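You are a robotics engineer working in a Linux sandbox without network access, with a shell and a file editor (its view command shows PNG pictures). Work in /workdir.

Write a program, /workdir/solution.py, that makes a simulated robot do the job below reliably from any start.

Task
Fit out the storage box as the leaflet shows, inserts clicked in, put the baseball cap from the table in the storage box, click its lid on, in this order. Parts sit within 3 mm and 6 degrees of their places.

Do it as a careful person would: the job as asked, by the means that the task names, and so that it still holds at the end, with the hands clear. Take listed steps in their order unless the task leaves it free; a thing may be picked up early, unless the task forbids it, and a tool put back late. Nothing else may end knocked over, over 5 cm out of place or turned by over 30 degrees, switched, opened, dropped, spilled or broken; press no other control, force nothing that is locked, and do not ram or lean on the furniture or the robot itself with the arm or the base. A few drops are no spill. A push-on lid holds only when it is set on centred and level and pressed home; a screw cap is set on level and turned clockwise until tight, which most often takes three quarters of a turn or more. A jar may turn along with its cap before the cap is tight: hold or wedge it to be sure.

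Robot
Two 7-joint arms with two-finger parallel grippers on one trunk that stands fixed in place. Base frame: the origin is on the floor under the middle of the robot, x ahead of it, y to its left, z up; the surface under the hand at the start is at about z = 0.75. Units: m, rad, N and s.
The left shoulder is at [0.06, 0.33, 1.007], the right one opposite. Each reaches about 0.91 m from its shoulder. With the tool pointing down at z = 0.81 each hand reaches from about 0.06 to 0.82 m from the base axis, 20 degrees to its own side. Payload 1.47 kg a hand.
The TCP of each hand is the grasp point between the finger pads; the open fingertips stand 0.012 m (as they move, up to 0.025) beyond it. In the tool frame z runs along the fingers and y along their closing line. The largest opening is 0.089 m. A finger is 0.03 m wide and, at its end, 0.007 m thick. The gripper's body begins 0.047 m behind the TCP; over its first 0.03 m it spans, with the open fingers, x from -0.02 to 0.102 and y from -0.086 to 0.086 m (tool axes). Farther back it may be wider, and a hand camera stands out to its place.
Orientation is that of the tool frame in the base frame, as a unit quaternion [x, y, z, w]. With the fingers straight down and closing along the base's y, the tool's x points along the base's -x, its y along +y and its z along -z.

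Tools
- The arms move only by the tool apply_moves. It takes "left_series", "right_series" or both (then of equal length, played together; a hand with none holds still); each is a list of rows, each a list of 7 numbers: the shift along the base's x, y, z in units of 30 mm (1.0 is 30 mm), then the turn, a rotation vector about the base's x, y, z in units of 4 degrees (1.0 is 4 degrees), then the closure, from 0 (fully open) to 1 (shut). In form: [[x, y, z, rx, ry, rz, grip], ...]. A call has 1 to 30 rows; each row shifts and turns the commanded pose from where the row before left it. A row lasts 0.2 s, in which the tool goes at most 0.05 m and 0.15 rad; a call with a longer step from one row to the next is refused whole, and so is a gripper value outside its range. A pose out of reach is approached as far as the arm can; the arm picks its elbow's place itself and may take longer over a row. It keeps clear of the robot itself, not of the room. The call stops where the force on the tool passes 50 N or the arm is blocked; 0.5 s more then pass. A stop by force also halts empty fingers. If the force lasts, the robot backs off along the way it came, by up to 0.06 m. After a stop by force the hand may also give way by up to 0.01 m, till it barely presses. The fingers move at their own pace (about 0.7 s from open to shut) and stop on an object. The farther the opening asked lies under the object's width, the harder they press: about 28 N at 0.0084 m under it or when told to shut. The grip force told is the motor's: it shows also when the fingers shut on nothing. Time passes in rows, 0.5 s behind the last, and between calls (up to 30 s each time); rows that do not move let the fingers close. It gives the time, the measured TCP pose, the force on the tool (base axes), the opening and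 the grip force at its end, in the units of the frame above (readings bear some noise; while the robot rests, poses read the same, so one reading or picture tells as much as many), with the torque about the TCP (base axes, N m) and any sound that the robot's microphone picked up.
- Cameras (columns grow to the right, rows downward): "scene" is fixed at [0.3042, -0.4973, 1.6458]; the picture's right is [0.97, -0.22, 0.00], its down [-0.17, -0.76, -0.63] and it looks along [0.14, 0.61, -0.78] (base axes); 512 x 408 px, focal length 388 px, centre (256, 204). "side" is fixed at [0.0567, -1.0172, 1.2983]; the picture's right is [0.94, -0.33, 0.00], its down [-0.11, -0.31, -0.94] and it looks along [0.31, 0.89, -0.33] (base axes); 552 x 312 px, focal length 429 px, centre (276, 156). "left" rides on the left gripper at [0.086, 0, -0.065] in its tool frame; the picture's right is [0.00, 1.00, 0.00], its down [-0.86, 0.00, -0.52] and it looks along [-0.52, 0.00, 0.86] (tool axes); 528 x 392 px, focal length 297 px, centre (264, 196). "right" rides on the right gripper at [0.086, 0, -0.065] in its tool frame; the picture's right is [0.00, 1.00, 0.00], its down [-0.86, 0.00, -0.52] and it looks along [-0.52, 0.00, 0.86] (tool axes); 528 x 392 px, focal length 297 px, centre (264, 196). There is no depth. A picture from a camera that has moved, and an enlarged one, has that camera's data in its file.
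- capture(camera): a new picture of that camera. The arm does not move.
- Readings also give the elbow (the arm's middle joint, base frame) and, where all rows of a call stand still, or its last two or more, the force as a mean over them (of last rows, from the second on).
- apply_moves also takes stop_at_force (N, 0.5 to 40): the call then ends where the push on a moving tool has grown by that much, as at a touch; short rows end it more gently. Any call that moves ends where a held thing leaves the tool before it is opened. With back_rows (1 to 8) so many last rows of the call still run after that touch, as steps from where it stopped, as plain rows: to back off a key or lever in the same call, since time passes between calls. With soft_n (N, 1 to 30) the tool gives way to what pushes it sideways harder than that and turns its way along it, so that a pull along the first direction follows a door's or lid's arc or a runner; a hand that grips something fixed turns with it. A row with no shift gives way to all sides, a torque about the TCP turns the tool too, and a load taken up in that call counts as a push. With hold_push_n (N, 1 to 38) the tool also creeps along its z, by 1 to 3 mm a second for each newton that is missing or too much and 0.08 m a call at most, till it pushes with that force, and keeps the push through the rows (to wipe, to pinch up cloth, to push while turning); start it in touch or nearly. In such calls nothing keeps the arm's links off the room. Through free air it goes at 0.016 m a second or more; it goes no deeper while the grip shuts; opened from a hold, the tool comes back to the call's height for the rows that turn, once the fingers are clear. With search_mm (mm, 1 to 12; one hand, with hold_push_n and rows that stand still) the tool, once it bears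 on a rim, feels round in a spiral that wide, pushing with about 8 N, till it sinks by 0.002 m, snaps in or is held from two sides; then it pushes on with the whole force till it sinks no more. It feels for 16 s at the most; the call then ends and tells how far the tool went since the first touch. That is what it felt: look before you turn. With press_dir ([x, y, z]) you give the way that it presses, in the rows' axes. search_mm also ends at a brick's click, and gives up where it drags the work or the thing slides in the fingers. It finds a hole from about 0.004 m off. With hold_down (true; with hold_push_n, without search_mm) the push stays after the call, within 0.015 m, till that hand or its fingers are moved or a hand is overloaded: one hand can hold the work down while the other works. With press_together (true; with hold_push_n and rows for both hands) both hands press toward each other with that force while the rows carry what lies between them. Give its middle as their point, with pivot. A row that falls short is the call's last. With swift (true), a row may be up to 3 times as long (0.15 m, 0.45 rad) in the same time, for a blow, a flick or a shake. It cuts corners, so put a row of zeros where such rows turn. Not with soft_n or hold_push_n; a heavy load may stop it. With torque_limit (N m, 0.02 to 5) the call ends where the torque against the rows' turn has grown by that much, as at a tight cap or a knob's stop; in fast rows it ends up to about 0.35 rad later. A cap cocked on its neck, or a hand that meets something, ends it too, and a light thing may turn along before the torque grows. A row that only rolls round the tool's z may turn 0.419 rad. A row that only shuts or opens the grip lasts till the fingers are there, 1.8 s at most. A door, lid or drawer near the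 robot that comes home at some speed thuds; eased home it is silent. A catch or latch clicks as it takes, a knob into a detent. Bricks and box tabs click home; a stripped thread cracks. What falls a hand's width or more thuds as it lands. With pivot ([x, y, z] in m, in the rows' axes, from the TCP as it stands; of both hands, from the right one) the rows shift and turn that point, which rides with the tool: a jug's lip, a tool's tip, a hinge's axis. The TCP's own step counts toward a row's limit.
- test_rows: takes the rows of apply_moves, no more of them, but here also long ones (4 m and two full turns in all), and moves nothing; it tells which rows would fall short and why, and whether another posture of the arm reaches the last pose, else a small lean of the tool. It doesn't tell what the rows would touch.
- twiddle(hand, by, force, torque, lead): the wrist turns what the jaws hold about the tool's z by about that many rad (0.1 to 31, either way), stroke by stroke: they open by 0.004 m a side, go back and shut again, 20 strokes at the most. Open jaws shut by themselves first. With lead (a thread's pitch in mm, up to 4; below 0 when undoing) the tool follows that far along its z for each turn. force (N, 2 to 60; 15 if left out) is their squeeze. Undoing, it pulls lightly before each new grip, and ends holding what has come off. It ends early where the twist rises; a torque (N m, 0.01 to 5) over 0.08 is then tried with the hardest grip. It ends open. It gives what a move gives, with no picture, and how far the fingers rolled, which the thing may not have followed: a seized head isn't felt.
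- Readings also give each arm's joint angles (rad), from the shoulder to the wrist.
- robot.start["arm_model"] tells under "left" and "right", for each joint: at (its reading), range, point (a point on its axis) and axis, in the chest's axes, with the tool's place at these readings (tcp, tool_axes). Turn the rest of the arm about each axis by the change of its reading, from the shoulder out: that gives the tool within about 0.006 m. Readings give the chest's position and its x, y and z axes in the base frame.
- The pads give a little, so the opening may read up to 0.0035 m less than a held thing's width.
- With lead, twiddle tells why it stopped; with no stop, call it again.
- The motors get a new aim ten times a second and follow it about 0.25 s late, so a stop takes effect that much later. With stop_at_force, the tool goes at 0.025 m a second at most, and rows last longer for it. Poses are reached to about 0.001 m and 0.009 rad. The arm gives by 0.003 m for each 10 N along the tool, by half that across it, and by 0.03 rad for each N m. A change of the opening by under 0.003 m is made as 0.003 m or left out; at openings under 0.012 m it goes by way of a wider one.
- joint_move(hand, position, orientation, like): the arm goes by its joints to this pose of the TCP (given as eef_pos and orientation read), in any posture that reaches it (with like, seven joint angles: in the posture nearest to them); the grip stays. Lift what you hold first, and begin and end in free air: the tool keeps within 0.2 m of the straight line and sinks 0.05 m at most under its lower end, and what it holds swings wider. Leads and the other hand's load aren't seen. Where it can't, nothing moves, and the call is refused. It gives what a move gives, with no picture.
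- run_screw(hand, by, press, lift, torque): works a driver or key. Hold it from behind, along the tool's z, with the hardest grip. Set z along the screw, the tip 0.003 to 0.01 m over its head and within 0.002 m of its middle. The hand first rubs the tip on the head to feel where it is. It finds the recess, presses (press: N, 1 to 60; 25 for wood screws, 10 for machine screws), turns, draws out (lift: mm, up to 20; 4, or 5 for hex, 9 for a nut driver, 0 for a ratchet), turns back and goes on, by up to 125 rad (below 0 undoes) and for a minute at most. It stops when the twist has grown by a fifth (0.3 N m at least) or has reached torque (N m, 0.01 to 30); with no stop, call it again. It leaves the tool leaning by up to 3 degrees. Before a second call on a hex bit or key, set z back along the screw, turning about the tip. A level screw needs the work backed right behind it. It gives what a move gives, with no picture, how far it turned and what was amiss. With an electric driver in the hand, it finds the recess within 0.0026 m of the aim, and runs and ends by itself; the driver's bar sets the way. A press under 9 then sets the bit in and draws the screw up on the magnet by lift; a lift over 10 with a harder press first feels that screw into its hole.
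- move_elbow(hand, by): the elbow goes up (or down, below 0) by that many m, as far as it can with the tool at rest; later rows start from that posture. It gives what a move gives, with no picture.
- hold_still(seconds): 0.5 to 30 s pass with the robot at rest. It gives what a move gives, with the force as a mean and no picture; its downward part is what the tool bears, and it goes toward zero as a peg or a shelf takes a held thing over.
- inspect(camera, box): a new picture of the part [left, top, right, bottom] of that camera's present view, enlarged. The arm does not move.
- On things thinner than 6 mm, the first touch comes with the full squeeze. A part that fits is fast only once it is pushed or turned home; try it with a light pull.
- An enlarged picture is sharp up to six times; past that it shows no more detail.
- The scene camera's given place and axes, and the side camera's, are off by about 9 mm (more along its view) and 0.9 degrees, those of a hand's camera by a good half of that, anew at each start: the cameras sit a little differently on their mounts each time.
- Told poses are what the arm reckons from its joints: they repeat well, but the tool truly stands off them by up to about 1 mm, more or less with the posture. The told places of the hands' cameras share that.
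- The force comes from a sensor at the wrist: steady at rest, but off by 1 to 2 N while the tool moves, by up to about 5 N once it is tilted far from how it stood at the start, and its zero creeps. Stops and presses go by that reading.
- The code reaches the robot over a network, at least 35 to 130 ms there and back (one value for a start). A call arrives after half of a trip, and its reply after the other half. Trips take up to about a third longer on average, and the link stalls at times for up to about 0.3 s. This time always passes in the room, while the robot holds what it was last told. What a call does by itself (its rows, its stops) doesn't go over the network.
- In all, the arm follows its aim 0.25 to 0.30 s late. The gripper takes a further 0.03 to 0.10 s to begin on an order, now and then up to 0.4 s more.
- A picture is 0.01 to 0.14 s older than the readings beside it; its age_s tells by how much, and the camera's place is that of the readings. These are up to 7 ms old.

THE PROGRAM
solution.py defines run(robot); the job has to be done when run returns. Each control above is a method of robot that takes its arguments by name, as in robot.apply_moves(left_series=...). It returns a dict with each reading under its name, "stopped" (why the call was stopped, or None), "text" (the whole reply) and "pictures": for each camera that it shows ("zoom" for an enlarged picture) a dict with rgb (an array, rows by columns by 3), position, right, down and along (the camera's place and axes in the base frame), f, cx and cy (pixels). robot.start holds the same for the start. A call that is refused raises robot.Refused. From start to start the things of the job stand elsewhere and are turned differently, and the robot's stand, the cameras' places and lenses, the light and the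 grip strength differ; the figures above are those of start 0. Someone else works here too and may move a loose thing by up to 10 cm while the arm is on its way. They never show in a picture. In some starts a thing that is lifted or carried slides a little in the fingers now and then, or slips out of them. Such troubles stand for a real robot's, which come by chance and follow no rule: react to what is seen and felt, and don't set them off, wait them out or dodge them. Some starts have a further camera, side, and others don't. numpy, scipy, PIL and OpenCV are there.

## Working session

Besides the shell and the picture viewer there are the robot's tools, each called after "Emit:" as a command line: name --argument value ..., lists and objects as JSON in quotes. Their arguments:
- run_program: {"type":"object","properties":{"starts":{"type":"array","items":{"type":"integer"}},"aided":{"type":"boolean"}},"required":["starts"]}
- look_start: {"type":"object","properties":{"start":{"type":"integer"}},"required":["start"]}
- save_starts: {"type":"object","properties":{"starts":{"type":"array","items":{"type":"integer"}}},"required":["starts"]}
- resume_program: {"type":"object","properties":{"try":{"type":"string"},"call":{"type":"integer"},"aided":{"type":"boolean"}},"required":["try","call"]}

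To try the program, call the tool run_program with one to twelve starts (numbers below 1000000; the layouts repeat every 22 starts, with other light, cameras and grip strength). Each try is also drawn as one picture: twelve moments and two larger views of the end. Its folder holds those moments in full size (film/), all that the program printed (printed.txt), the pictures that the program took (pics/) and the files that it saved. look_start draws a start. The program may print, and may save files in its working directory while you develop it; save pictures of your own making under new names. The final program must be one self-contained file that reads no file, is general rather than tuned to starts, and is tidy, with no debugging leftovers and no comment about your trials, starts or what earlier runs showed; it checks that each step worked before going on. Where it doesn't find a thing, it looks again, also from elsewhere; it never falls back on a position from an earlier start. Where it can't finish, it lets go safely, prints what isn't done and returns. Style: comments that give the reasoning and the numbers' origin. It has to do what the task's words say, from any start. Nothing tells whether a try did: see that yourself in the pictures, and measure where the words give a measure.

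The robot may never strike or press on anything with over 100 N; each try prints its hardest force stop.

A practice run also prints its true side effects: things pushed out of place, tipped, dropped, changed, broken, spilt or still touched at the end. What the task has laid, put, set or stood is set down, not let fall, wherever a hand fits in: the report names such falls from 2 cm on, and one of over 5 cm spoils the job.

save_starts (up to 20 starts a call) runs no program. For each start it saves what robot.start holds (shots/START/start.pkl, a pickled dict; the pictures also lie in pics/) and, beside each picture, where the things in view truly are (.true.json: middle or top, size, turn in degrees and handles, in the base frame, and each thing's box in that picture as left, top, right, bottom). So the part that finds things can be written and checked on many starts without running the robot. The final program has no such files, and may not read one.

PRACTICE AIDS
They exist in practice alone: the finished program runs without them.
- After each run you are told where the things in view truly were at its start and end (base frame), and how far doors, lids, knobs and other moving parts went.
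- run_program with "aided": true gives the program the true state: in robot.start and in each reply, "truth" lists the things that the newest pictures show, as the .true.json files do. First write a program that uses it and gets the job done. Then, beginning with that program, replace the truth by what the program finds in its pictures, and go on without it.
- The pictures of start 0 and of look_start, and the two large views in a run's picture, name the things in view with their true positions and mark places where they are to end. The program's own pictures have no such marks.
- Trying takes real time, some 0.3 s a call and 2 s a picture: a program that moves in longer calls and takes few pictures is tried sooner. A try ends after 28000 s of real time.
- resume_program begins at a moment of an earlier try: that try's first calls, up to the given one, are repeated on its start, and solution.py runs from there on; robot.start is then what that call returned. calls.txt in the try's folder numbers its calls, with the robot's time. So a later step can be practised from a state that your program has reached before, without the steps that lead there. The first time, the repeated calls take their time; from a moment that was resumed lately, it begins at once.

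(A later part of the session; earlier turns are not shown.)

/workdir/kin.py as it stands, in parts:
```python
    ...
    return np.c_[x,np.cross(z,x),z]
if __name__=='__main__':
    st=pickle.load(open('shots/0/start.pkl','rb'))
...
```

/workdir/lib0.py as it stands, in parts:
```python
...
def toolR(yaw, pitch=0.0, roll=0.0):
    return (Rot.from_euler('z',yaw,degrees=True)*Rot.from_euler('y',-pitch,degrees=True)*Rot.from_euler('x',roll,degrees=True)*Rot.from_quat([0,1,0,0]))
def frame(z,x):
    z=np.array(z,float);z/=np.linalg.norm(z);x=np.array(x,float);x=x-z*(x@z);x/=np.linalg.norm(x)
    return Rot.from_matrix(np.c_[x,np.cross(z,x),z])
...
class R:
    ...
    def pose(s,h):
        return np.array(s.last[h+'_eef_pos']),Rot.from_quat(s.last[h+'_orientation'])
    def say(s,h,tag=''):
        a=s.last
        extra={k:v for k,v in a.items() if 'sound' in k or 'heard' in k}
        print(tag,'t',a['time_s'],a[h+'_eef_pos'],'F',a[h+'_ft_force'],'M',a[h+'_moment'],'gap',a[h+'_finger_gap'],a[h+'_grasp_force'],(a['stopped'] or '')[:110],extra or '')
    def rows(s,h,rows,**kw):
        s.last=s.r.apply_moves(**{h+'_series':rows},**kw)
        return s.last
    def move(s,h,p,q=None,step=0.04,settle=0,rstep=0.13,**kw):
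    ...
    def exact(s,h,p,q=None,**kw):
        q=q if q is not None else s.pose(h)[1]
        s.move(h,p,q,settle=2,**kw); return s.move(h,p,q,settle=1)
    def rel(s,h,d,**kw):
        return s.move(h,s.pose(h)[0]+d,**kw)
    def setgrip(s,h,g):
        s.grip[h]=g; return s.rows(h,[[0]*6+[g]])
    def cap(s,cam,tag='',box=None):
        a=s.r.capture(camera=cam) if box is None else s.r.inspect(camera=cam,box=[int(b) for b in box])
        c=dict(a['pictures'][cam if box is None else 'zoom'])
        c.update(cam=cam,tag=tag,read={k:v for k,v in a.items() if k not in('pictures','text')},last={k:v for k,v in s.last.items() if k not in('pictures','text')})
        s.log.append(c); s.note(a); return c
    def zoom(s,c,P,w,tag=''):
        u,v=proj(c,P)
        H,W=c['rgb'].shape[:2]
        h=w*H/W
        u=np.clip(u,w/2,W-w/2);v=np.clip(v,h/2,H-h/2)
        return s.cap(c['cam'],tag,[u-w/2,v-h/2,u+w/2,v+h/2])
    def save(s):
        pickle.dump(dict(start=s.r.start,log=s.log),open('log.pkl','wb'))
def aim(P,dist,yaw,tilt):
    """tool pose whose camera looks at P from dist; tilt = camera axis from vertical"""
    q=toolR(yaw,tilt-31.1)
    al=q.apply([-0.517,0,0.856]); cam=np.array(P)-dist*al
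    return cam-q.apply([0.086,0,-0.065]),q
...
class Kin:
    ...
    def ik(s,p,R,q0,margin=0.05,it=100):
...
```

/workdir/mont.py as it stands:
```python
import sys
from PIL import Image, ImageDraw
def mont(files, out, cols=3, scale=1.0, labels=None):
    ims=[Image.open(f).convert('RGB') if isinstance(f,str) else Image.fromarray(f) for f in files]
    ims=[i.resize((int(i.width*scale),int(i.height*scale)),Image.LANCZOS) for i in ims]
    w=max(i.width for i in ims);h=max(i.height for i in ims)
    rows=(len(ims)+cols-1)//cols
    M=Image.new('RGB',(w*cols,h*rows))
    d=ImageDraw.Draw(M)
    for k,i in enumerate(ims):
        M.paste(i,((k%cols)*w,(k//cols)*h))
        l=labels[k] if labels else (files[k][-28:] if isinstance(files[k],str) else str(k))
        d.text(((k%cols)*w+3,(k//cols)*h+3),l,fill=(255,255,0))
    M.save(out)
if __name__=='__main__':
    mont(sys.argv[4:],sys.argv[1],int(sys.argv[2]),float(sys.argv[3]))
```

```bash
cd /workdir; cp lib0.py solution.py; cat >> solution.py <<'E'
def run(robot):
    r=R(robot);h='left'
    K=Kin(robot.start,h)
    L=np.array(r.truth['box lid']['centre']); 
    az=np.radians(-25)
    z=np.array([np.cos(az),np.sin(az),0]); q=frame(z,np.cross([0,0,1],z))
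    G=np.array([L[0]-0.05,L[1]+0.1165-0.004,0.757])
    pre=G+[-0.05,0.045,0]
    like,e=K.ik(pre+[0,0,0.15],q.as_matrix(),[-1.19,1.2,0.08,1.2,1.48,1.55,-0.77])
    r.grip[h]=0.55
    r.move(h,[0.4,0.55,1.05],toolR(20))
    r.last=robot.joint_move(hand=h,position=list(pre+[0,0,0.15]),orientation=list(q.as_quat()),like=list(like))
    r.say(h,'jm');print(r.last['left_joint angles'])
    r.move('right',*aim([0.6,0.75,0.8],0.85,50,65))
    r.exact(h,pre,q); r.say(h,'pre');print(r.last['left_joint angles'])
    c=r.cap(h); r.zoom(c,G,150)
    r.move(h,G+[0,0.004,0],q,step=0.01,stop_at_force=3); r.say(h,'in')
    c=r.cap(h); r.zoom(c,G,200)
    r.setgrip(h,1); r.say(h,'shut')
    c=r.cap(h); r.zoom(c,G,200)
    r.rel(h,[0,0,0.03],step=0.01); r.say(h,'up')
    c=r.cap(h);print(r.truth['box lid'])
    r.rel(h,[0,0,0.12],step=0.02,settle=3); r.say(h,'up')
    c=r.cap(h);print(r.truth['box lid'])
    c=r.cap('right');r.zoom(c,r.pose(h)[0],130);print(r.truth['box lid'])
E
```

```text
(no output)
```

Emit:
run_program --starts '[0]' --aided true

```text
start 0: the program ran to its end; ended at 22 s after 19 calls; force stops 0; side effects: cap box/cap is still touched; picture: runs/008_start0/film.png
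truly, at the start (base frame, m): storage box middle [0.652, 0.4, 0.8], turned -90.0 degrees; crown support middle [0.503, 0.096, 0.779], turned -41.0 degrees; brim rest middle [0.39, -0.218, 0.768], turned 0.0 degrees; cedar ring middle [0.386, -0.114, 0.766], turned -89.0 degrees; drying capsule middle [0.552, -0.114, 0.768], turned 98.0 degrees; cedar ring middle [0.467, -0.126, 0.766], turned -17.0 degrees; drying capsule middle [0.509, -0.277, 0.76], turned 45.0 degrees; baseball cap middle [0.766, 0.153, 0.766], its own corners [[0.63, 0.236, 0.754], [0.63, 0.09, 0.758], [0.843, 0.073, 0.77], [0.841, 0.204, 0.754]], 72% lying open; storage box top [0.652, 0.4, 0.753], turned -90.0 degrees; box lid middle [0.598, 0.713, 0.758], turned -92.0 degrees; cap storage board middle [0.455, 0.012, 0.754], turned -89.0 degrees
truly, at the end (base frame, m): storage box middle [0.652, 0.4, 0.8], turned -90.0 degrees; crown support middle [0.503, 0.096, 0.779], turned -41.0 degrees; brim rest middle [0.39, -0.218, 0.768], turned 0.0 degrees; cedar ring middle [0.386, -0.114, 0.766], turned -89.0 degrees; drying capsule middle [0.552, -0.114, 0.768], turned 98.0 degrees; cedar ring middle [0.467, -0.126, 0.766], turned -17.0 degrees; drying capsule middle [0.509, -0.277, 0.76], turned 45.0 degrees; baseball cap middle [0.766, 0.153, 0.766], its own corners [[0.63, 0.236, 0.754], [0.63, 0.09, 0.758], [0.843, 0.073, 0.77], [0.841, 0.204, 0.754]], 72% lying open; storage box top [0.652, 0.4, 0.753], turned -90.0 degrees; box lid middle [0.612, 0.727, 0.844], turned -89.0 degrees
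jm t 6.1 [0.4976, 0.8697, 0.9067] F [0.8, 0.3, -1.3] M [-0.11, -0.17, -0.07] gap 0.04 0.0  
[-1.293, 1.157, 0.065, 1.011, 1.45, 1.649, -0.6]
pre t 12.7 [0.4964, 0.8699, 0.7571] F [0.9, -0.1, -1.6] M [-0.14, -0.2, -0.03] gap 0.04 0.1  
[-1.279, 1.747, 0.094, 0.361, 1.408, 1.662, -0.536]
in t 16.1 [0.5487, 0.8297, 0.7571] F [0.9, 0.0, -1.3] M [-0.12, -0.16, -0.04] gap 0.04 0.0  
shut t 17.6 [0.5487, 0.8298, 0.7573] F [1.0, 0.6, -0.5] M [-0.51, -0.11, -0.04] gap 0.0132 27.8  
up t 19.2 [0.5483, 0.83, 0.7867] F [1.2, 0.6, -0.9] M [-0.34, -0.1, -0.06] gap 0.0116 27.8  
{'name': 'box lid', 'centre': [0.608, 0.705, 0.774], 'size': [0.233, 0.367, 0.015], 'yaw': -91.0, 'tilt': 8, 'foot_top_z': [0.75, 0.797]}
up t 21.8 [0.5485, 0.8299, 0.9069] F [0.9, 0.3, -2.2] M [-0.02, -0.1, -0.08] gap 0.0088 27.8  
{'name': 'box lid', 'centre': [0.612, 0.727, 0.844], 'size': [0.233, 0.367, 0.015], 'yaw': -89.0, 'tilt': 35, 'foot_top_z': [0.771, 0.917]}
{'name': 'box lid', 'centre': [0.612, 0.727, 0.844], 'size': [0.233, 0.367, 0.015], 'yaw': -89.0, 'tilt': 35, 'foot_top_z': [0.77, 0.917]}
```

```bash
cd /workdir; python3 mont.py v/a.png 4 0.9 $(ls runs/008_start0/pics/*.png | tail -n +5 )
```

```text
(no output)
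```

View /workdir/v/a.png

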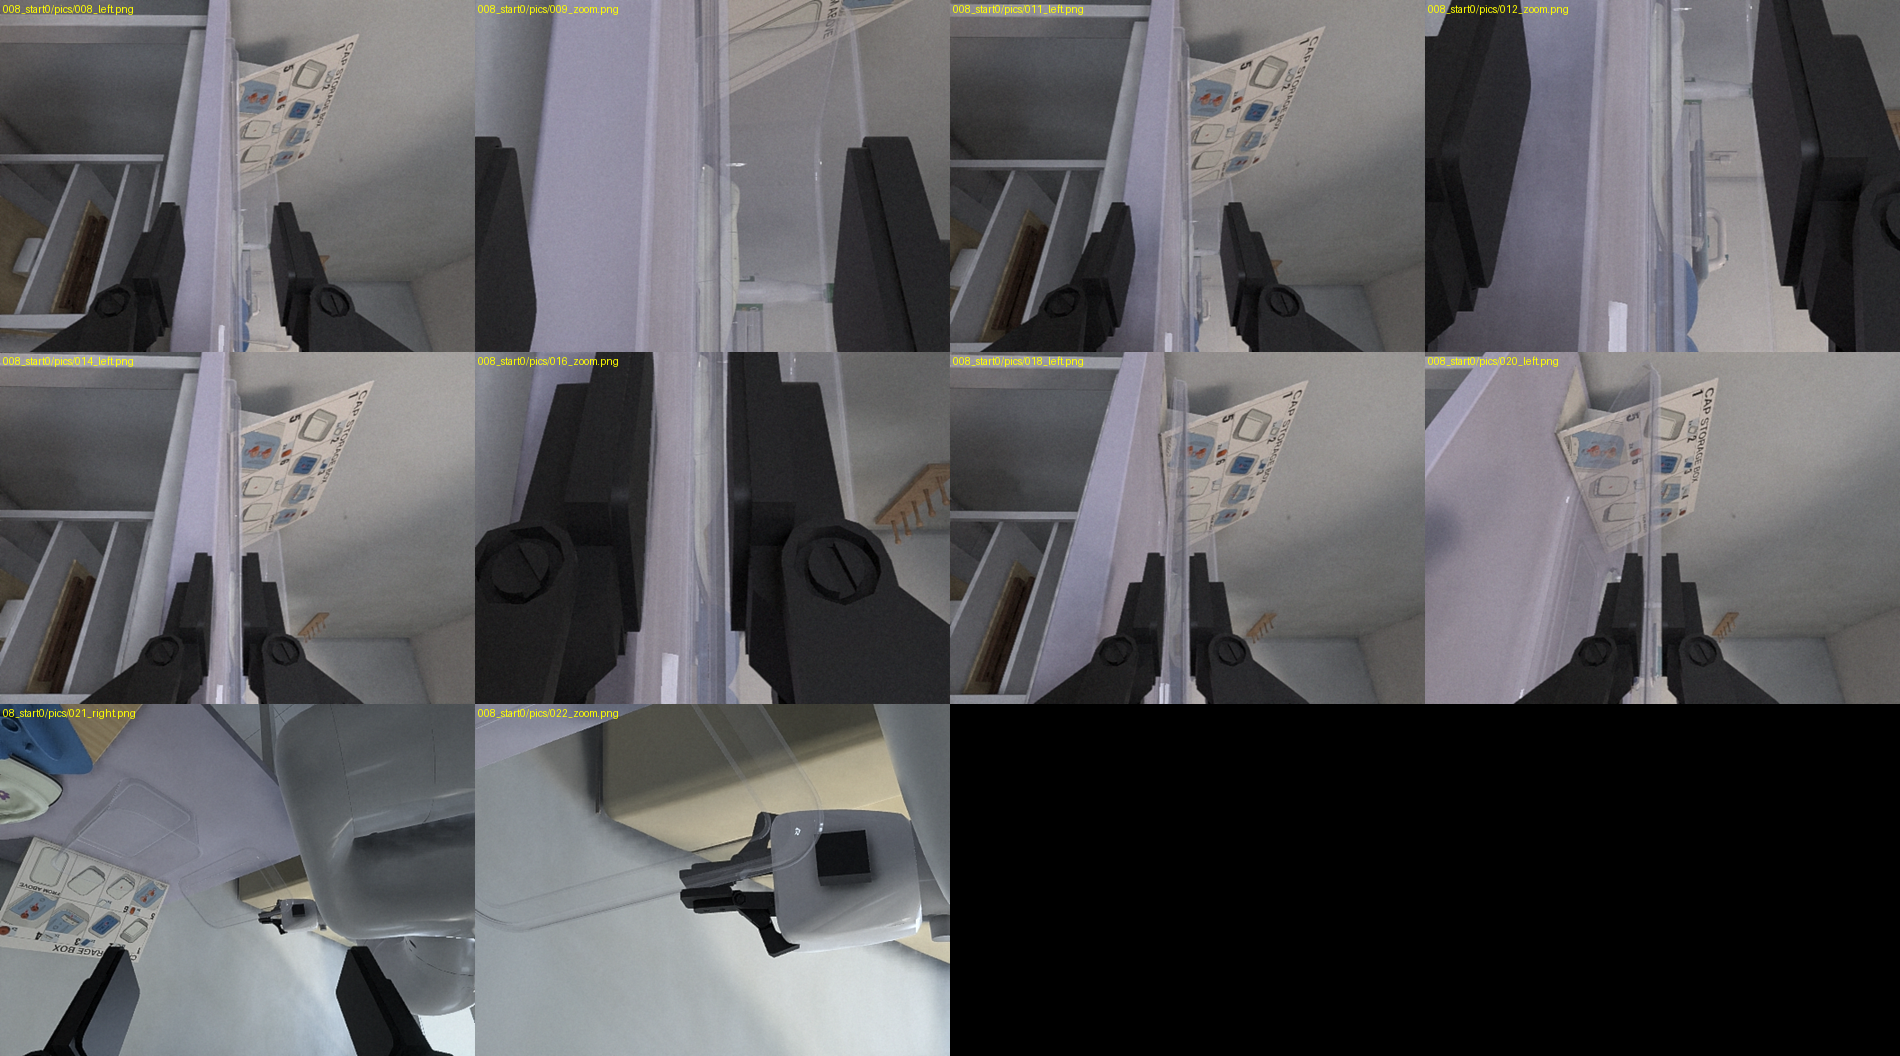

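```bash
cd /workdir
cat > vis0.py <<'E'
import numpy as np, cv2, pickle
from scipy.spatial.transform import Rotation as Rot
from scipy.optimize import least_squares
from scipy.ndimage import map_coordinates, gaussian_filter1d
np.set_printoptions(precision=2,suppress=True,linewidth=170)
A=np.radians(31.15)
NOM_R=np.array([[0,1,0],[-np.cos(A),0,-np.sin(A)],[-np.sin(A),0,np.cos(A)]]).T  # camera axes in tool
NOM_T=np.array([0.0864,0,-0.065])
class Cam:
    def __init__(s,c,cal=np.zeros(6)):
        R=np.c_[c['right'],c['down'],c['along']];u,_,v=np.linalg.svd(R);R=u@v
        s.toolR=R@NOM_R.T; s.toolp=c['position']-s.toolR@NOM_T
        s.p=c['position']+R@cal[:3]; s.R=R@Rot.from_rotvec(cal[3:]).as_matrix()
        s.f=c['f'];s.c=np.array([c['cx'],c['cy']])-0.5;s.rgb=c['rgb']
    def proj(s,P):
        d=(P-s.p)@s.R
        return s.f*d[...,:2]/d[...,2:]+s.c
    def ray(s,uv):
        uv=np.asarray(uv,float)
        return np.concatenate([(uv-s.c)/s.f,np.ones(uv.shape[:-1]+(1,))],-1)@s.R.T
    def onz(s,uv,z):
        d=s.ray(uv);return s.p+d*((z-s.p[2])/d[...,2:])
    def ortho(s,o,ax,ay,w,h,res,img=None):
        X,Y=np.meshgrid(np.arange(-w,w+1e-9,res),np.arange(-h,h+1e-9,res))
        uv=s.proj(np.array(o)+X[...,None]*ax+Y[...,None]*ay).astype('f4')
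        return cv2.remap(s.rgb if img is None else img,uv[...,0],uv[...,1],cv2.INTER_CUBIC)
def rrect(a,b,r,step):
    P=[];N=[]
    for k,(sx,sy) in enumerate(((1,1),(-1,1),(-1,-1),(1,-1))):
        n=max(2,int(r*np.pi/2/step))
        t=(k+(np.arange(n)+.5)/n)*np.pi/2
        d=np.c_[np.cos(t),np.sin(t)];P.append(d*r+[sx*(a-r),sy*(b-r)]);N.append(d)
    return P,N
def edges(img,uv,n,w,sig=0.7,sign=1):
    t=np.arange(-w-2,w+2.01,0.25)
    pts=uv[:,None]+t[None,:,None]*n[:,None]
    tg=np.c_[-n[:,1],n[:,0]]
    pr=sum(map_coordinates(img,[pts[...,1]+k*tg[:,1:],pts[...,0]+k*tg[:,:1]],order=1,mode='nearest') for k in(-1,0,1))/3
    g=gaussian_filter1d(pr,sig*4,axis=1,order=1)*4
    g=np.abs(g) if sign==0 else g*sign
    g2=g[:,8:-8];i=g2.argmax(1)+8;r=np.arange(len(uv))
    a,b,c=g[r,i-1],g[r,i],g[r,i+1]
    off=t[i]+0.25*np.clip(0.5*(a-c)/np.minimum(a-2*b+c,-1e-9),-1,1)
    H,W=img.shape
    ok=(uv[:,0]>2)&(uv[:,0]<W-3)&(uv[:,1]>2)&(uv[:,1]<H-3)&(i>8)&(i<len(t)-9)
    return off,b*ok
E
python3 - <<'E'
from vis0 import *
from mont import mont
D=pickle.load(open('runs/007_start11/log.pkl','rb'))
ims=[]
for k in (0,4,5,9):
    c=D['log'][k];t=[t for t in c['read']['truth'] if t['name']=='crown support'][0]
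    y=np.radians(t['yaw']);C=Cam(c)
    im=C.ortho([*t['centre'][:2],0.770],np.array([-np.sin(y),np.cos(y),0]),np.array([np.cos(y),np.sin(y),0]),0.17,0.1,0.0004)
    im=np.clip(im*1.5,0,255).astype('u1')
    im[::50,::5]=255;im[::5,25::50]=255
    ims.append(im)
mont(ims,'v/a.png',2,1)
E
```

```text
(no output)
```

View /workdir/v/a.png

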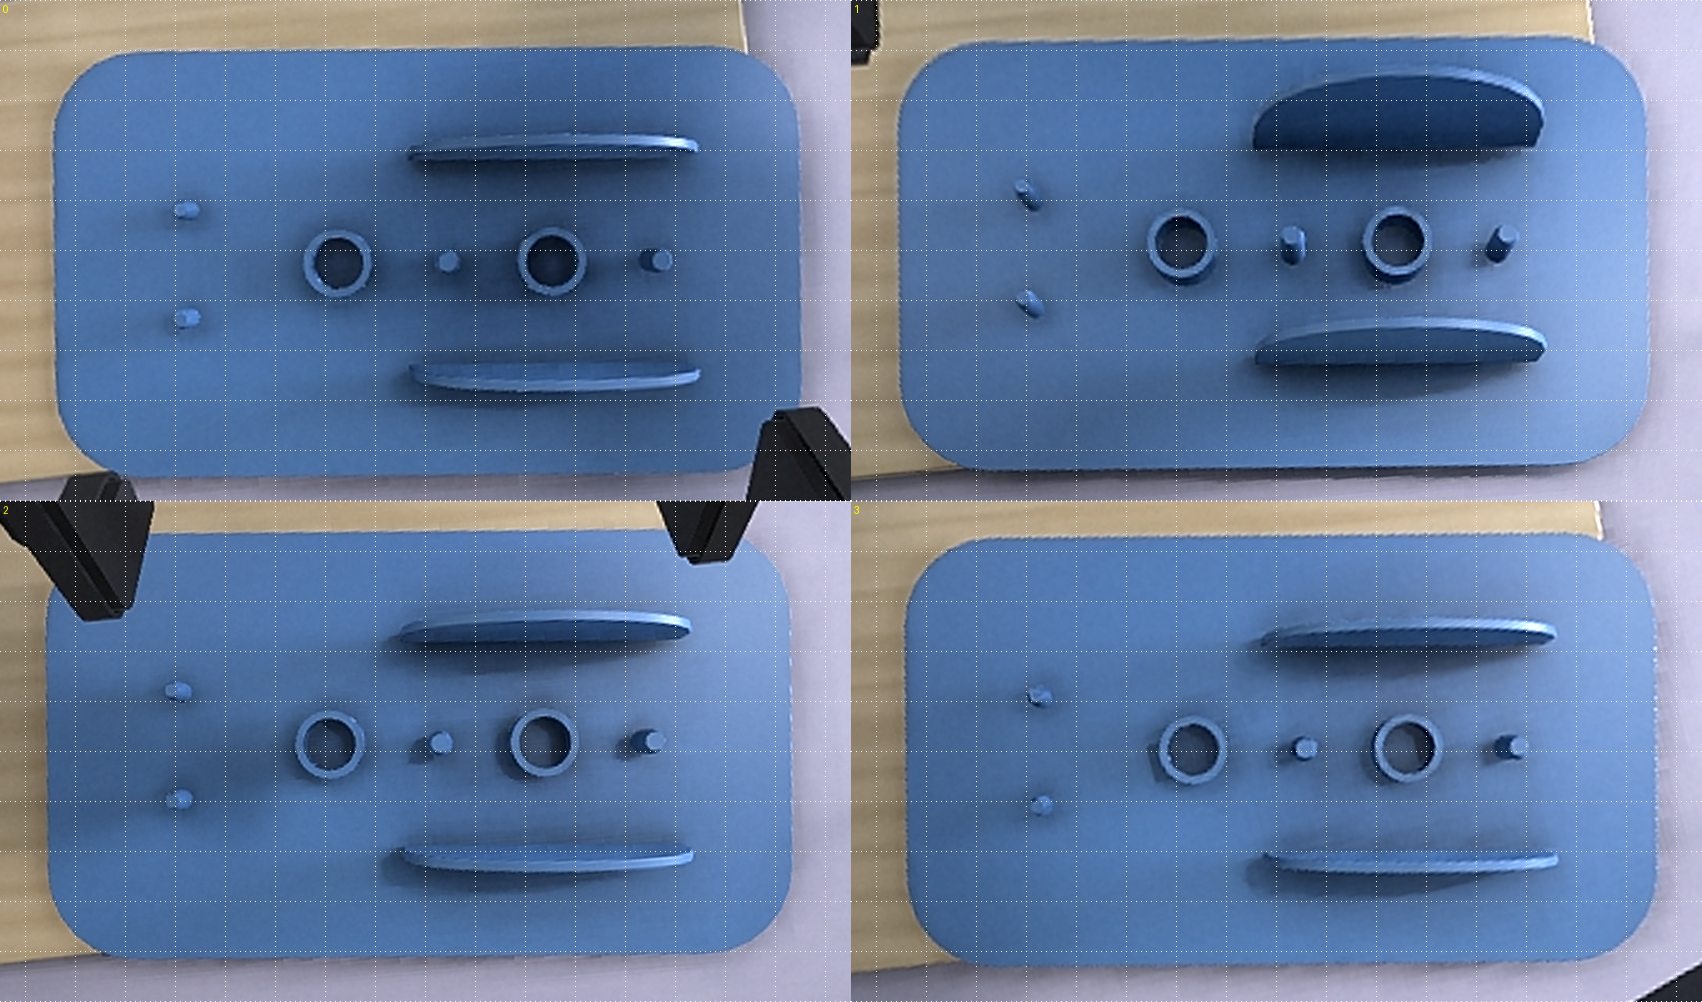

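```bash
cd /workdir; cat > ba.py <<'E'
from vis0 import *
S=(11,12,13,15,19)
DD=[pickle.load(open(f'runs/007_start{s}/log.pkl','rb')) for s in S]
g0=np.array([0.088,0.154,0.035,0.003,-0.036,0.05,0.0104,0.0137,0.012])
def model(g):
    a,b,r,t,y1,y2,ri,ro,zs=g
    P=[];N=[]
    for sx in(1,-1):
        for y in np.linspace(-1,1,24): P.append([sx*a,y*(b-r),t]);N.append([sx,0,0])
        for x in np.linspace(-1,1,12): P.append([x*(a-r),sx*b,t]);N.append([0,sx,0])
        for sy in (1,-1):
            for an in np.linspace(0.2,1.37,5):
                d=np.array([sx*np.cos(an),sy*np.sin(an),0]);P.append(d*r+[sx*(a-r),sy*(b-r),t]);N.append(d)
    n0=len(P)
    for y in (y1,y2):
        for an in np.arange(20)*np.pi/10:
            d=np.array([np.cos(an),np.sin(an),0]);P.append(d*ri+[0,y,zs]);N.append(d)
    return np.array(P),np.array(N,float),n0
views=[]
x0=[]
for i,D in enumerate(DD):
    t=[t for t in D['log'][0]['read']['truth'] if t['name']=='crown support'][0]
    x0+=[0]*6+[*t['centre'][:2],0.758,np.radians(t['yaw'])]
    for c in D['log'][:11]:
        f=c['rgb'].astype('f4')
        views.append((i,c,(f[...,2]-f[...,0])/(f.sum(2)+30)*300,f.mean(2)))
x=np.r_[x0,g0,0]
def pr(x,i,c,P,N,n0):
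    p=x[10*i:10*i+10];C=Cam(c,p[:6]);R=Rot.from_euler('z',p[9]).as_matrix()
    W=P@R.T+p[6:9];NW=N@R.T
    face=((C.p-W)*NW).sum(1)>0;face[n0:]=False
    W[face,2]=p[8]
    uv=C.proj(W);T=C.proj(W+1e-4*np.cross([0,0,1],NW))-uv;n=np.c_[T[:,1],-T[:,0]];n/=np.linalg.norm(n,axis=1)[:,None]
    n*=np.sign(((C.proj(W+1e-4*NW)-uv)*n).sum(1))[:,None]
    d=(uv-C.c)/C.f
    return uv+d*C.f*x[-1]*(d**2).sum(1)[:,None],n
for it,w in enumerate((12,6,3,2,2)):
    P,N,n0=model(x[50:59]);obs=[]
    for i,c,bl,gr in views:
        uv,n=pr(x,i,c,P,N,n0)
        o1,s1=edges(bl,uv[:n0],n[:n0],w,sign=-1)
        o2,s2=edges(gr,uv[n0:],n[n0:],min(w,2),sign=1)
        o=np.r_[o1,o2];ok=np.r_[s1>8,(s2>4)&(it>1)]
        obs.append((uv+o[:,None]*n,n,ok))
    def res(x):
        P,N,n0=model(x[50:59]);out=[]
        for (i,c,_,_),(q,n,ok) in zip(views,obs):
            out.append((((pr(x,i,c,P,N,n0)[0]-q)*n).sum(1))[ok])
        return np.r_[np.concatenate(out),(x[50:59]-g0)*100,x[-1]*(1e4 if it<4 else 0)]
    s=least_squares(res,x,loss='soft_l1',f_scale=0.3,x_scale=0.001,max_nfev=12);
    if it==3: x3=s.x
    x=s.x
    print(it,np.median(np.abs(s.fun)),len(s.fun),x[50:]*1000)
for i in range(5): print(S[i],x3[10*i:10*i+3]*1000,np.degrees(x3[10*i+3:10*i+6]),(x3[10*i+6:10*i+9]-x0[10*i+6:10*i+9])*1000,np.degrees(x3[10*i+9]))
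np.save('ba.npy',x3)
E
time python3 ba.py
```

```text
0 0.29695627093398735 4870 [ 86.63 151.53  36.54   1.3  -36.    50.    10.4   13.7   12.    -0.02]
1 0.16025019497962795 4956 [ 87.73 153.44  36.39   0.61 -36.    50.    10.4   13.7   12.    -0.  ]
2 0.15216661360719932 7114 [ 87.76 153.51  36.32   0.58 -35.84  49.87  10.28  13.7   10.2   -0.  ]
3 0.15091082886806628 7108 [ 87.76 153.51  36.31   0.58 -35.84  49.87  10.3   13.7   10.18  -0.  ]
4 0.1509015127610342 7108 [ 87.66 153.41  36.17   0.55 -35.78  49.79  10.28  13.7   10.16  -3.89]
11 [-0.87 -3.86  1.83] [ 0.03 -0.03  0.41] [ 0.81 -0.96  1.5 ] -4.873129943332921
12 [ 3.24 -0.06  1.06] [ 0.17  0.52 -0.4 ] [1.39 0.55 1.12] 3.1394260753389944
13 [-3.52  1.14 -7.  ] [-0.04 -0.17 -0.08] [-0.38 -1.31  0.83] 0.820909060850157
15 [  0.12   8.76 -11.7 ] [ 0.25  0.32 -0.06] [-0.91  0.69  1.17] 1.2163594920717202
19 [ 3.07 -0.35 -6.24] [ 0.11 -0.11 -0.31] [ 0.78 -1.12  1.22] -2.2296883298903962
real	0m14.726s
user	0m17.450s
sys	0m0.272s
```

```bash
cd /workdir
python3 - <<'E'
from vis0 import *
from mont import mont
x=np.load('ba.npy')
ims=[]
for i,s in ((0,11),(3,15)):
    D=pickle.load(open(f'runs/007_start{s}/log.pkl','rb'))
    for c in D['log'][-2:]:
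        C=Cam(c,x[10*i:10*i+6]);im=(255*(c['rgb']/255)**0.5).astype('u1');im=cv2.resize(im,None,fx=1.8,fy=1.8,interpolation=cv2.INTER_CUBIC)
        for sg in(1,-1):
          for a,b in (((.015,.0444,.012),(.015,.0444,-.035)),((-.015,.0444,.012),(-.015,.0444,-.035)),((.015,.0444,.012),(-.015,.0444,.012)),((.015,.0514,.012),(.015,.0514,-.035)),((.015,.0514,.012),(.015,.0444,.012)),((.015,.0444,-.03),(-.015,.0444,-.03))):
            P=np.array([a,b])*[1,sg,1]@C.toolR.T+C.toolp
            uv=((C.proj(P)+.5)*1.8-.5).astype(int);cv2.line(im,tuple(uv[0]),tuple(uv[1]),(255,0,0),1)
        ims.append(im)
mont(ims,'v/a.png',2,0.8)
E
```

```text
(no output)
```

View /workdir/v/a.png

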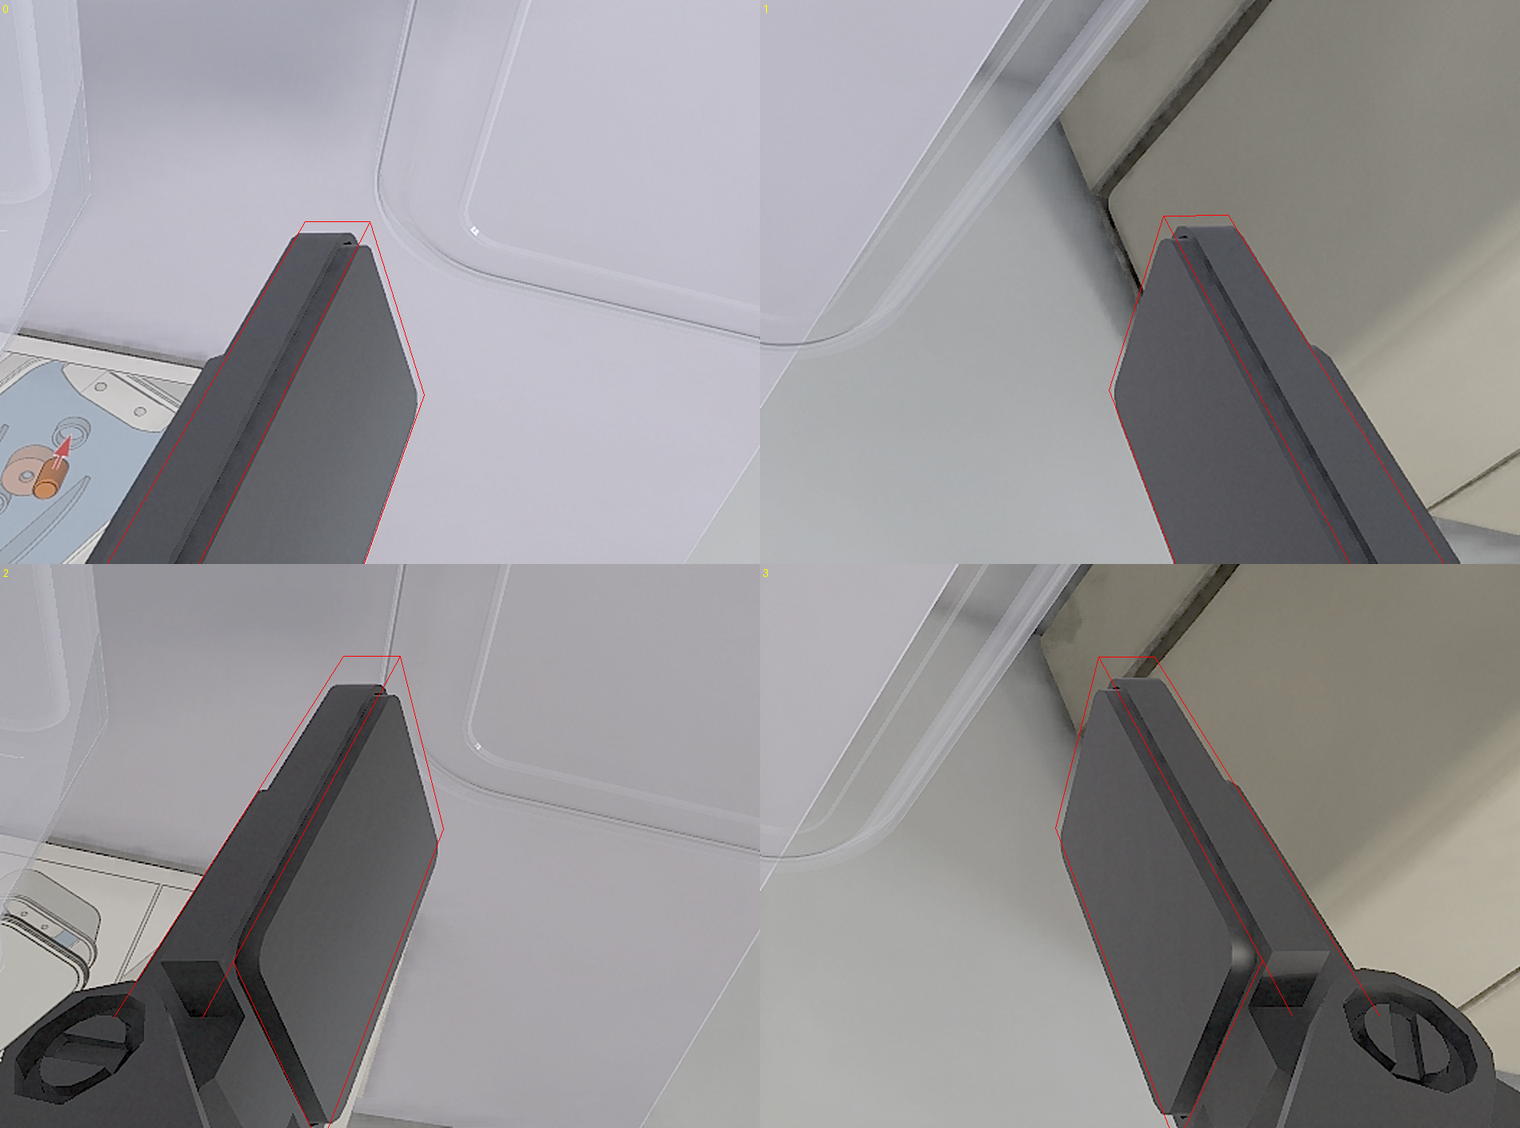

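```bash
cd /workdir; cat > fing.py <<'E'
from vis0 import *
S=(11,12,13,15,19)
xb=np.load('ba.npy')
DD=[pickle.load(open(f'runs/007_start{s}/log.pkl','rb')) for s in S]
L0=np.array([[[.016,.0512,.006],[.016,.0512,-.004]],[[.015,.047,.0105],[.015,.0495,.0105]],[[.010,.0444,.0105],[-.011,.0444,.0105]],[[-.015,.0444,.007],[-.015,.0444,-.022]],[[.006,.058,-.004],[.006,.058,-.024]]])
CNT=(12,5,18,24,18)
def pts(L):
    P=np.concatenate([a+np.linspace(0,1,n)[:,None]*(b-a) for (a,b),n in zip(L,CNT)]);T=np.concatenate([np.tile(b-a,(n,1)) for (a,b),n in zip(L,CNT)])
    return np.r_[P,P*[1,-1,1]],np.r_[T,T*[1,-1,1]]
def pr(c,cal,L):
    C=Cam(c,cal);P,T=pts(L)
    uv=C.proj(P@C.toolR.T+C.toolp);t=C.proj((P+0.01*T)@C.toolR.T+C.toolp)-uv
    n=np.c_[t[:,1],-t[:,0]];n/=np.linalg.norm(n,axis=1)[:,None]
    mid=C.proj(np.c_[0*P[:,0]+0.008,0.047*np.sign(P[:,1]),0*P[:,0]-0.005]@C.toolR.T+C.toolp)
    return uv,n*np.sign(((uv-mid)*n).sum(1))[:,None]
def lum(c): return c['rgb'].astype('f4').mean(2)
def observe(c,cal,L,w,im=None):
    uv,n=pr(c,cal,L);o,s=edges(lum(c) if im is None else im,uv,n,w,sign=1)
    return uv+o[:,None]*n,n,s>8
if __name__=='__main__':
    V=[]
    for i,D in enumerate(DD):
        fs=[c for c in D['log'] if c['tag']!='F'];c=dict(fs[0]);c['rgb']=np.median([f['rgb'] for f in fs],0);V.append(c)
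    cal0=xb[:50].reshape(5,10)[:,:6]
    def mk(p):
        L=L0.copy()
        L[0,:,:2]+=p[0:2];L[1,:,0]+=p[2];L[1,:,2]+=p[3];L[2,:,1:]+=p[4:6];L[3,:,:2]+=p[6:8];L[4,:,:2]+=p[8:10]
        for k in(0,3,4): L[k,:,1]+=p[10]*L[k,:,2]
        return L
    x=np.r_[np.zeros(11),cal0.ravel()]
    for w in (6,4,2,2):
        obs=[observe(c,x[11+6*i:17+6*i],mk(x),w) for i,c in enumerate(V)]
        def res(x):
            L=mk(x);out=[]
            for i,(c,(q,n,ok)) in enumerate(zip(V,obs)):
                cal=x[11+6*i:17+6*i]
                out+=[((pr(c,cal,L)[0]-q)*n).sum(1)[ok],(cal-cal0[i])/([0.0005]*3+[0.002]*3)*0.3]
            return np.r_[np.concatenate(out),x[:10]/0.002*0.3,x[10]/0.02*0.3]
        s=least_squares(res,x,loss='soft_l1',f_scale=0.2,x_scale=0.001);x=s.x
        print(np.median(np.abs(s.fun)),x[:11]*1000)
    L=mk(x);print(repr(np.round(L*1000,2)));np.save('fing.npy',L)
    for i,D in enumerate(DD):
        print(S[i],'ba',cal0[i,:3]*1000,np.degrees(cal0[i,3:]))
        for cs in ([V[i]],[D['start']['pictures']['left']],D['log'][-2:],D['log'][11:13]):
            cal=x[11+6*i:17+6*i].copy()
            for w in (3,2):
                obs=[observe(c,cal,L,w*c['f']/296) for c in cs]
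                s=least_squares(lambda cal:np.concatenate([((pr(c,cal,L)[0]-q)*n).sum(1)[ok] for c,(q,n,ok) in zip(cs,obs)]),cal,loss='soft_l1',f_scale=0.2,x_scale=0.001);cal=s.x
            e=cal-cal0[i]
            print('    d',e[:3]*1000,np.degrees(e[3:]),'err at 0.16',(e[:3]+np.cross(e[3:],[0,0.01,0.16]))*1000,round(np.median(abs(s.fun)),2))
E
python3 fing.py
```

```text
0.054209355494925275 [-0.28  0.13 -0.57  0.75  0.14  0.73  0.44 -0.09  1.57  0.36 -0.94]
0.05320938868829499 [-0.35  0.17 -0.36  0.51  0.13  0.7   0.57 -0.15  1.58  0.35 -1.12]
0.05284379795834715 [-0.38  0.19 -0.34  0.49  0.13  0.71  0.53 -0.13  1.54  0.38 -1.1 ]
0.05314924479062733 [-0.38  0.2  -0.34  0.49  0.13  0.71  0.52 -0.13  1.54  0.37 -1.12]
array([[[ 15.62,  51.39,   6.  ],
        [ 15.62,  51.4 ,  -4.  ]],

       [[ 14.66,  47.  ,  10.99],
        [ 14.66,  49.5 ,  10.99]],

       [[ 10.  ,  44.53,  11.21],
        [-11.  ,  44.53,  11.21]],

       [[-14.48,  44.26,   7.  ],
        [-14.48,  44.29, -22.  ]],

       [[  7.54,  58.38,  -4.  ],
        [  7.54,  58.4 , -24.  ]]])
11 ba [-0.87 -3.86  1.83] [ 0.03 -0.03  0.41]
    d [ 0.25 -0.01 -0.1 ] [0.1  0.   0.04] err at 0.16 [ 0.26 -0.28 -0.08] 0.04
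    d [ 0.34  0.02 -0.12] [ 0.11 -0.04  0.05] err at 0.16 [ 0.22 -0.28 -0.1 ] 0.05
    d [ 0.18  0.09 -0.18] [0.14 0.03 0.05] err at 0.16 [ 0.26 -0.29 -0.15] 0.12
    d [ 0.32  0.08 -0.15] [ 0.13 -0.02  0.06] err at 0.16 [ 0.26 -0.28 -0.12] 0.1
12 ba [ 3.24 -0.06  1.06] [ 0.17  0.52 -0.4 ]
    d [ 0.28  0.21 -0.06] [ 0.13 -0.04  0.22] err at 0.16 [ 0.12 -0.14 -0.04] 0.04
    d [ 0.29  0.25 -0.06] [ 0.15 -0.05  0.22] err at 0.16 [ 0.12 -0.17 -0.03] 0.04
    d [ 0.14  0.27 -0.11] [0.12 0.01 0.2 ] err at 0.16 [ 0.13 -0.08 -0.08] 0.11
    d [ 0.31  0.33 -0.15] [ 0.17 -0.06  0.22] err at 0.16 [ 0.1  -0.13 -0.12] 0.09
13 ba [-3.52  1.14 -7.  ] [-0.04 -0.17 -0.08]
    d [0.26 0.52 0.27] [ 0.15 -0.02  0.14] err at 0.16 [0.17 0.11 0.29] 0.09
    d [0.22 0.55 0.29] [ 0.17 -0.01  0.14] err at 0.16 [0.18 0.07 0.32] 0.1
    d [-0.01  0.67  0.2 ] [0.17 0.1  0.11] err at 0.16 [0.23 0.2  0.23] 0.11
    d [0.27 0.7  0.16] [ 0.19 -0.03  0.15] err at 0.16 [0.17 0.17 0.2 ] 0.07
15 ba [  0.12   8.76 -11.7 ] [ 0.25  0.32 -0.06]
    d [ 0.33 -2.27  0.14] [-0.09  0.02  0.44] err at 0.16 [ 0.32 -2.01  0.12] 0.06
    d [ 0.38 -2.17  0.13] [-0.04  0.01  0.44] err at 0.16 [ 0.35 -2.07  0.13] 0.05
    d [ 0.56 -2.    0.04] [ 0.02 -0.03  0.48] err at 0.16 [ 0.38 -2.06  0.04] 0.15
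    d [ 0.61 -2.06  0.03] [-0.  -0.1  0.5] err at 0.16 [ 0.25 -2.06  0.03] 0.11
19 ba [ 3.07 -0.35 -6.24] [ 0.11 -0.11 -0.31]
    d [ 0.02  0.21 -0.51] [0.07 0.01 0.02] err at 0.16 [ 0.05  0.03 -0.5 ] 0.05
    d [-0.09  0.21 -0.48] [0.07 0.04 0.01] err at 0.16 [ 0.01  0.02 -0.47] 0.05
    d [-0.22  0.39 -0.6 ] [ 0.14  0.09 -0.02] err at 0.16 [ 0.03 -0.   -0.58] 0.15
    d [-0.16  0.43 -0.63] [ 0.17  0.08 -0.01] err at 0.16 [ 0.07 -0.03 -0.6 ] 0.14
```

```bash
cd /workdir
cp lib0.py solution.py; cat >> solution.py <<'E'
def natural(r,K,h,p,q):
    sh=K.pt[0];az=np.arctan2(p[1]-sh[1],p[0]-sh[0])
    like,e=K.ik(np.array(p),q.as_matrix(),[az*(-1 if h=='left' else 1),0.2,0,1.3,0,1.1,0])
    r.last=r.r.joint_move(hand=h,position=list(p),orientation=list(q.as_quat()),like=list(like))
    r.say(h,'jm');print(r.last[h+'_joint angles'])
def run(robot):
    r=R(robot);h='left'
    K=Kin(robot.start,h)
    t=r.truth['crown support'];S=np.array(t['centre']);ys=t['yaw']
    b=r.truth['storage box'];B=np.array(b['centre']);yb=b['yaw']
    r.move('right',[0.3,-0.45,1.1])
    loc=np.array([0.045,0.04,0]); 
    G=S+Rot.from_euler('z',ys,degrees=True).apply(loc);G[2]=0.799
    q=toolR(ys+270,0)
    r.grip[h]=0.7
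    natural(r,K,h,G+[0,0,0.2],q)
    r.exact(h,G+[0,0,0.05],q);r.move(h,G,q,step=0.02,settle=1);r.say(h,'at');print(r.last[h+'_joint angles'])
    r.setgrip(h,1);r.say(h,'shut')
    r.rel(h,[0,0,0.14],step=0.02,settle=3);r.say(h,'up');r.cap(h);print(r.truth['crown support'])
    T=B+Rot.from_euler('z',yb,degrees=True).apply(loc);T[2]=0.799-0.005
    q=toolR(yb+270,0)
    r.exact(h,T+[0,0,0.14],q);r.say(h,'over');print(r.last[h+'_joint angles']);r.cap(h);print(r.truth['crown support'])
    r.move(h,T+[0,0,0.03],q,step=0.02);r.say(h,'low')
    r.move(h,T+[0,0,-0.01],q,step=0.004,stop_at_force=4);r.say(h,'touch');r.cap(h);print(r.truth['crown support'],r.truth['storage box'])
    for f in (10,20,30,38):
        r.rows(h,[[0]*6+[1]]*5,hold_push_n=f);r.say(h,'push%d'%f);print([l for l in r.last['text'].split('\n') if not l.startswith(('left_','right_','left j','chest','time'))])
    r.cap(h);print(r.truth['crown support'],r.truth['storage box'])
    r.rel(h,[0,0,0.01],step=0.003,settle=3);r.say(h,'pull');r.cap(h);print(r.truth['crown support'],r.truth['storage box'])
    r.rel(h,[0,0,-0.015],step=0.003,stop_at_force=3)
    r.setgrip(h,0.7);r.rel(h,[0,0,0.14])
    r.grip[h]=0
    for y in (-0.098,0.01,0.09):
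        P=B+Rot.from_euler('z',yb,degrees=True).apply([0,y,0]);P[2]=0.765
        for tilt in (0,-20):
            p,q=aim(P,0.26,180,tilt);r.move(h,p,q,settle=4);c=r.cap(h,'I');r.zoom(c,P,130,'Z')
    r.save()
E
```

```text
(no output)
```

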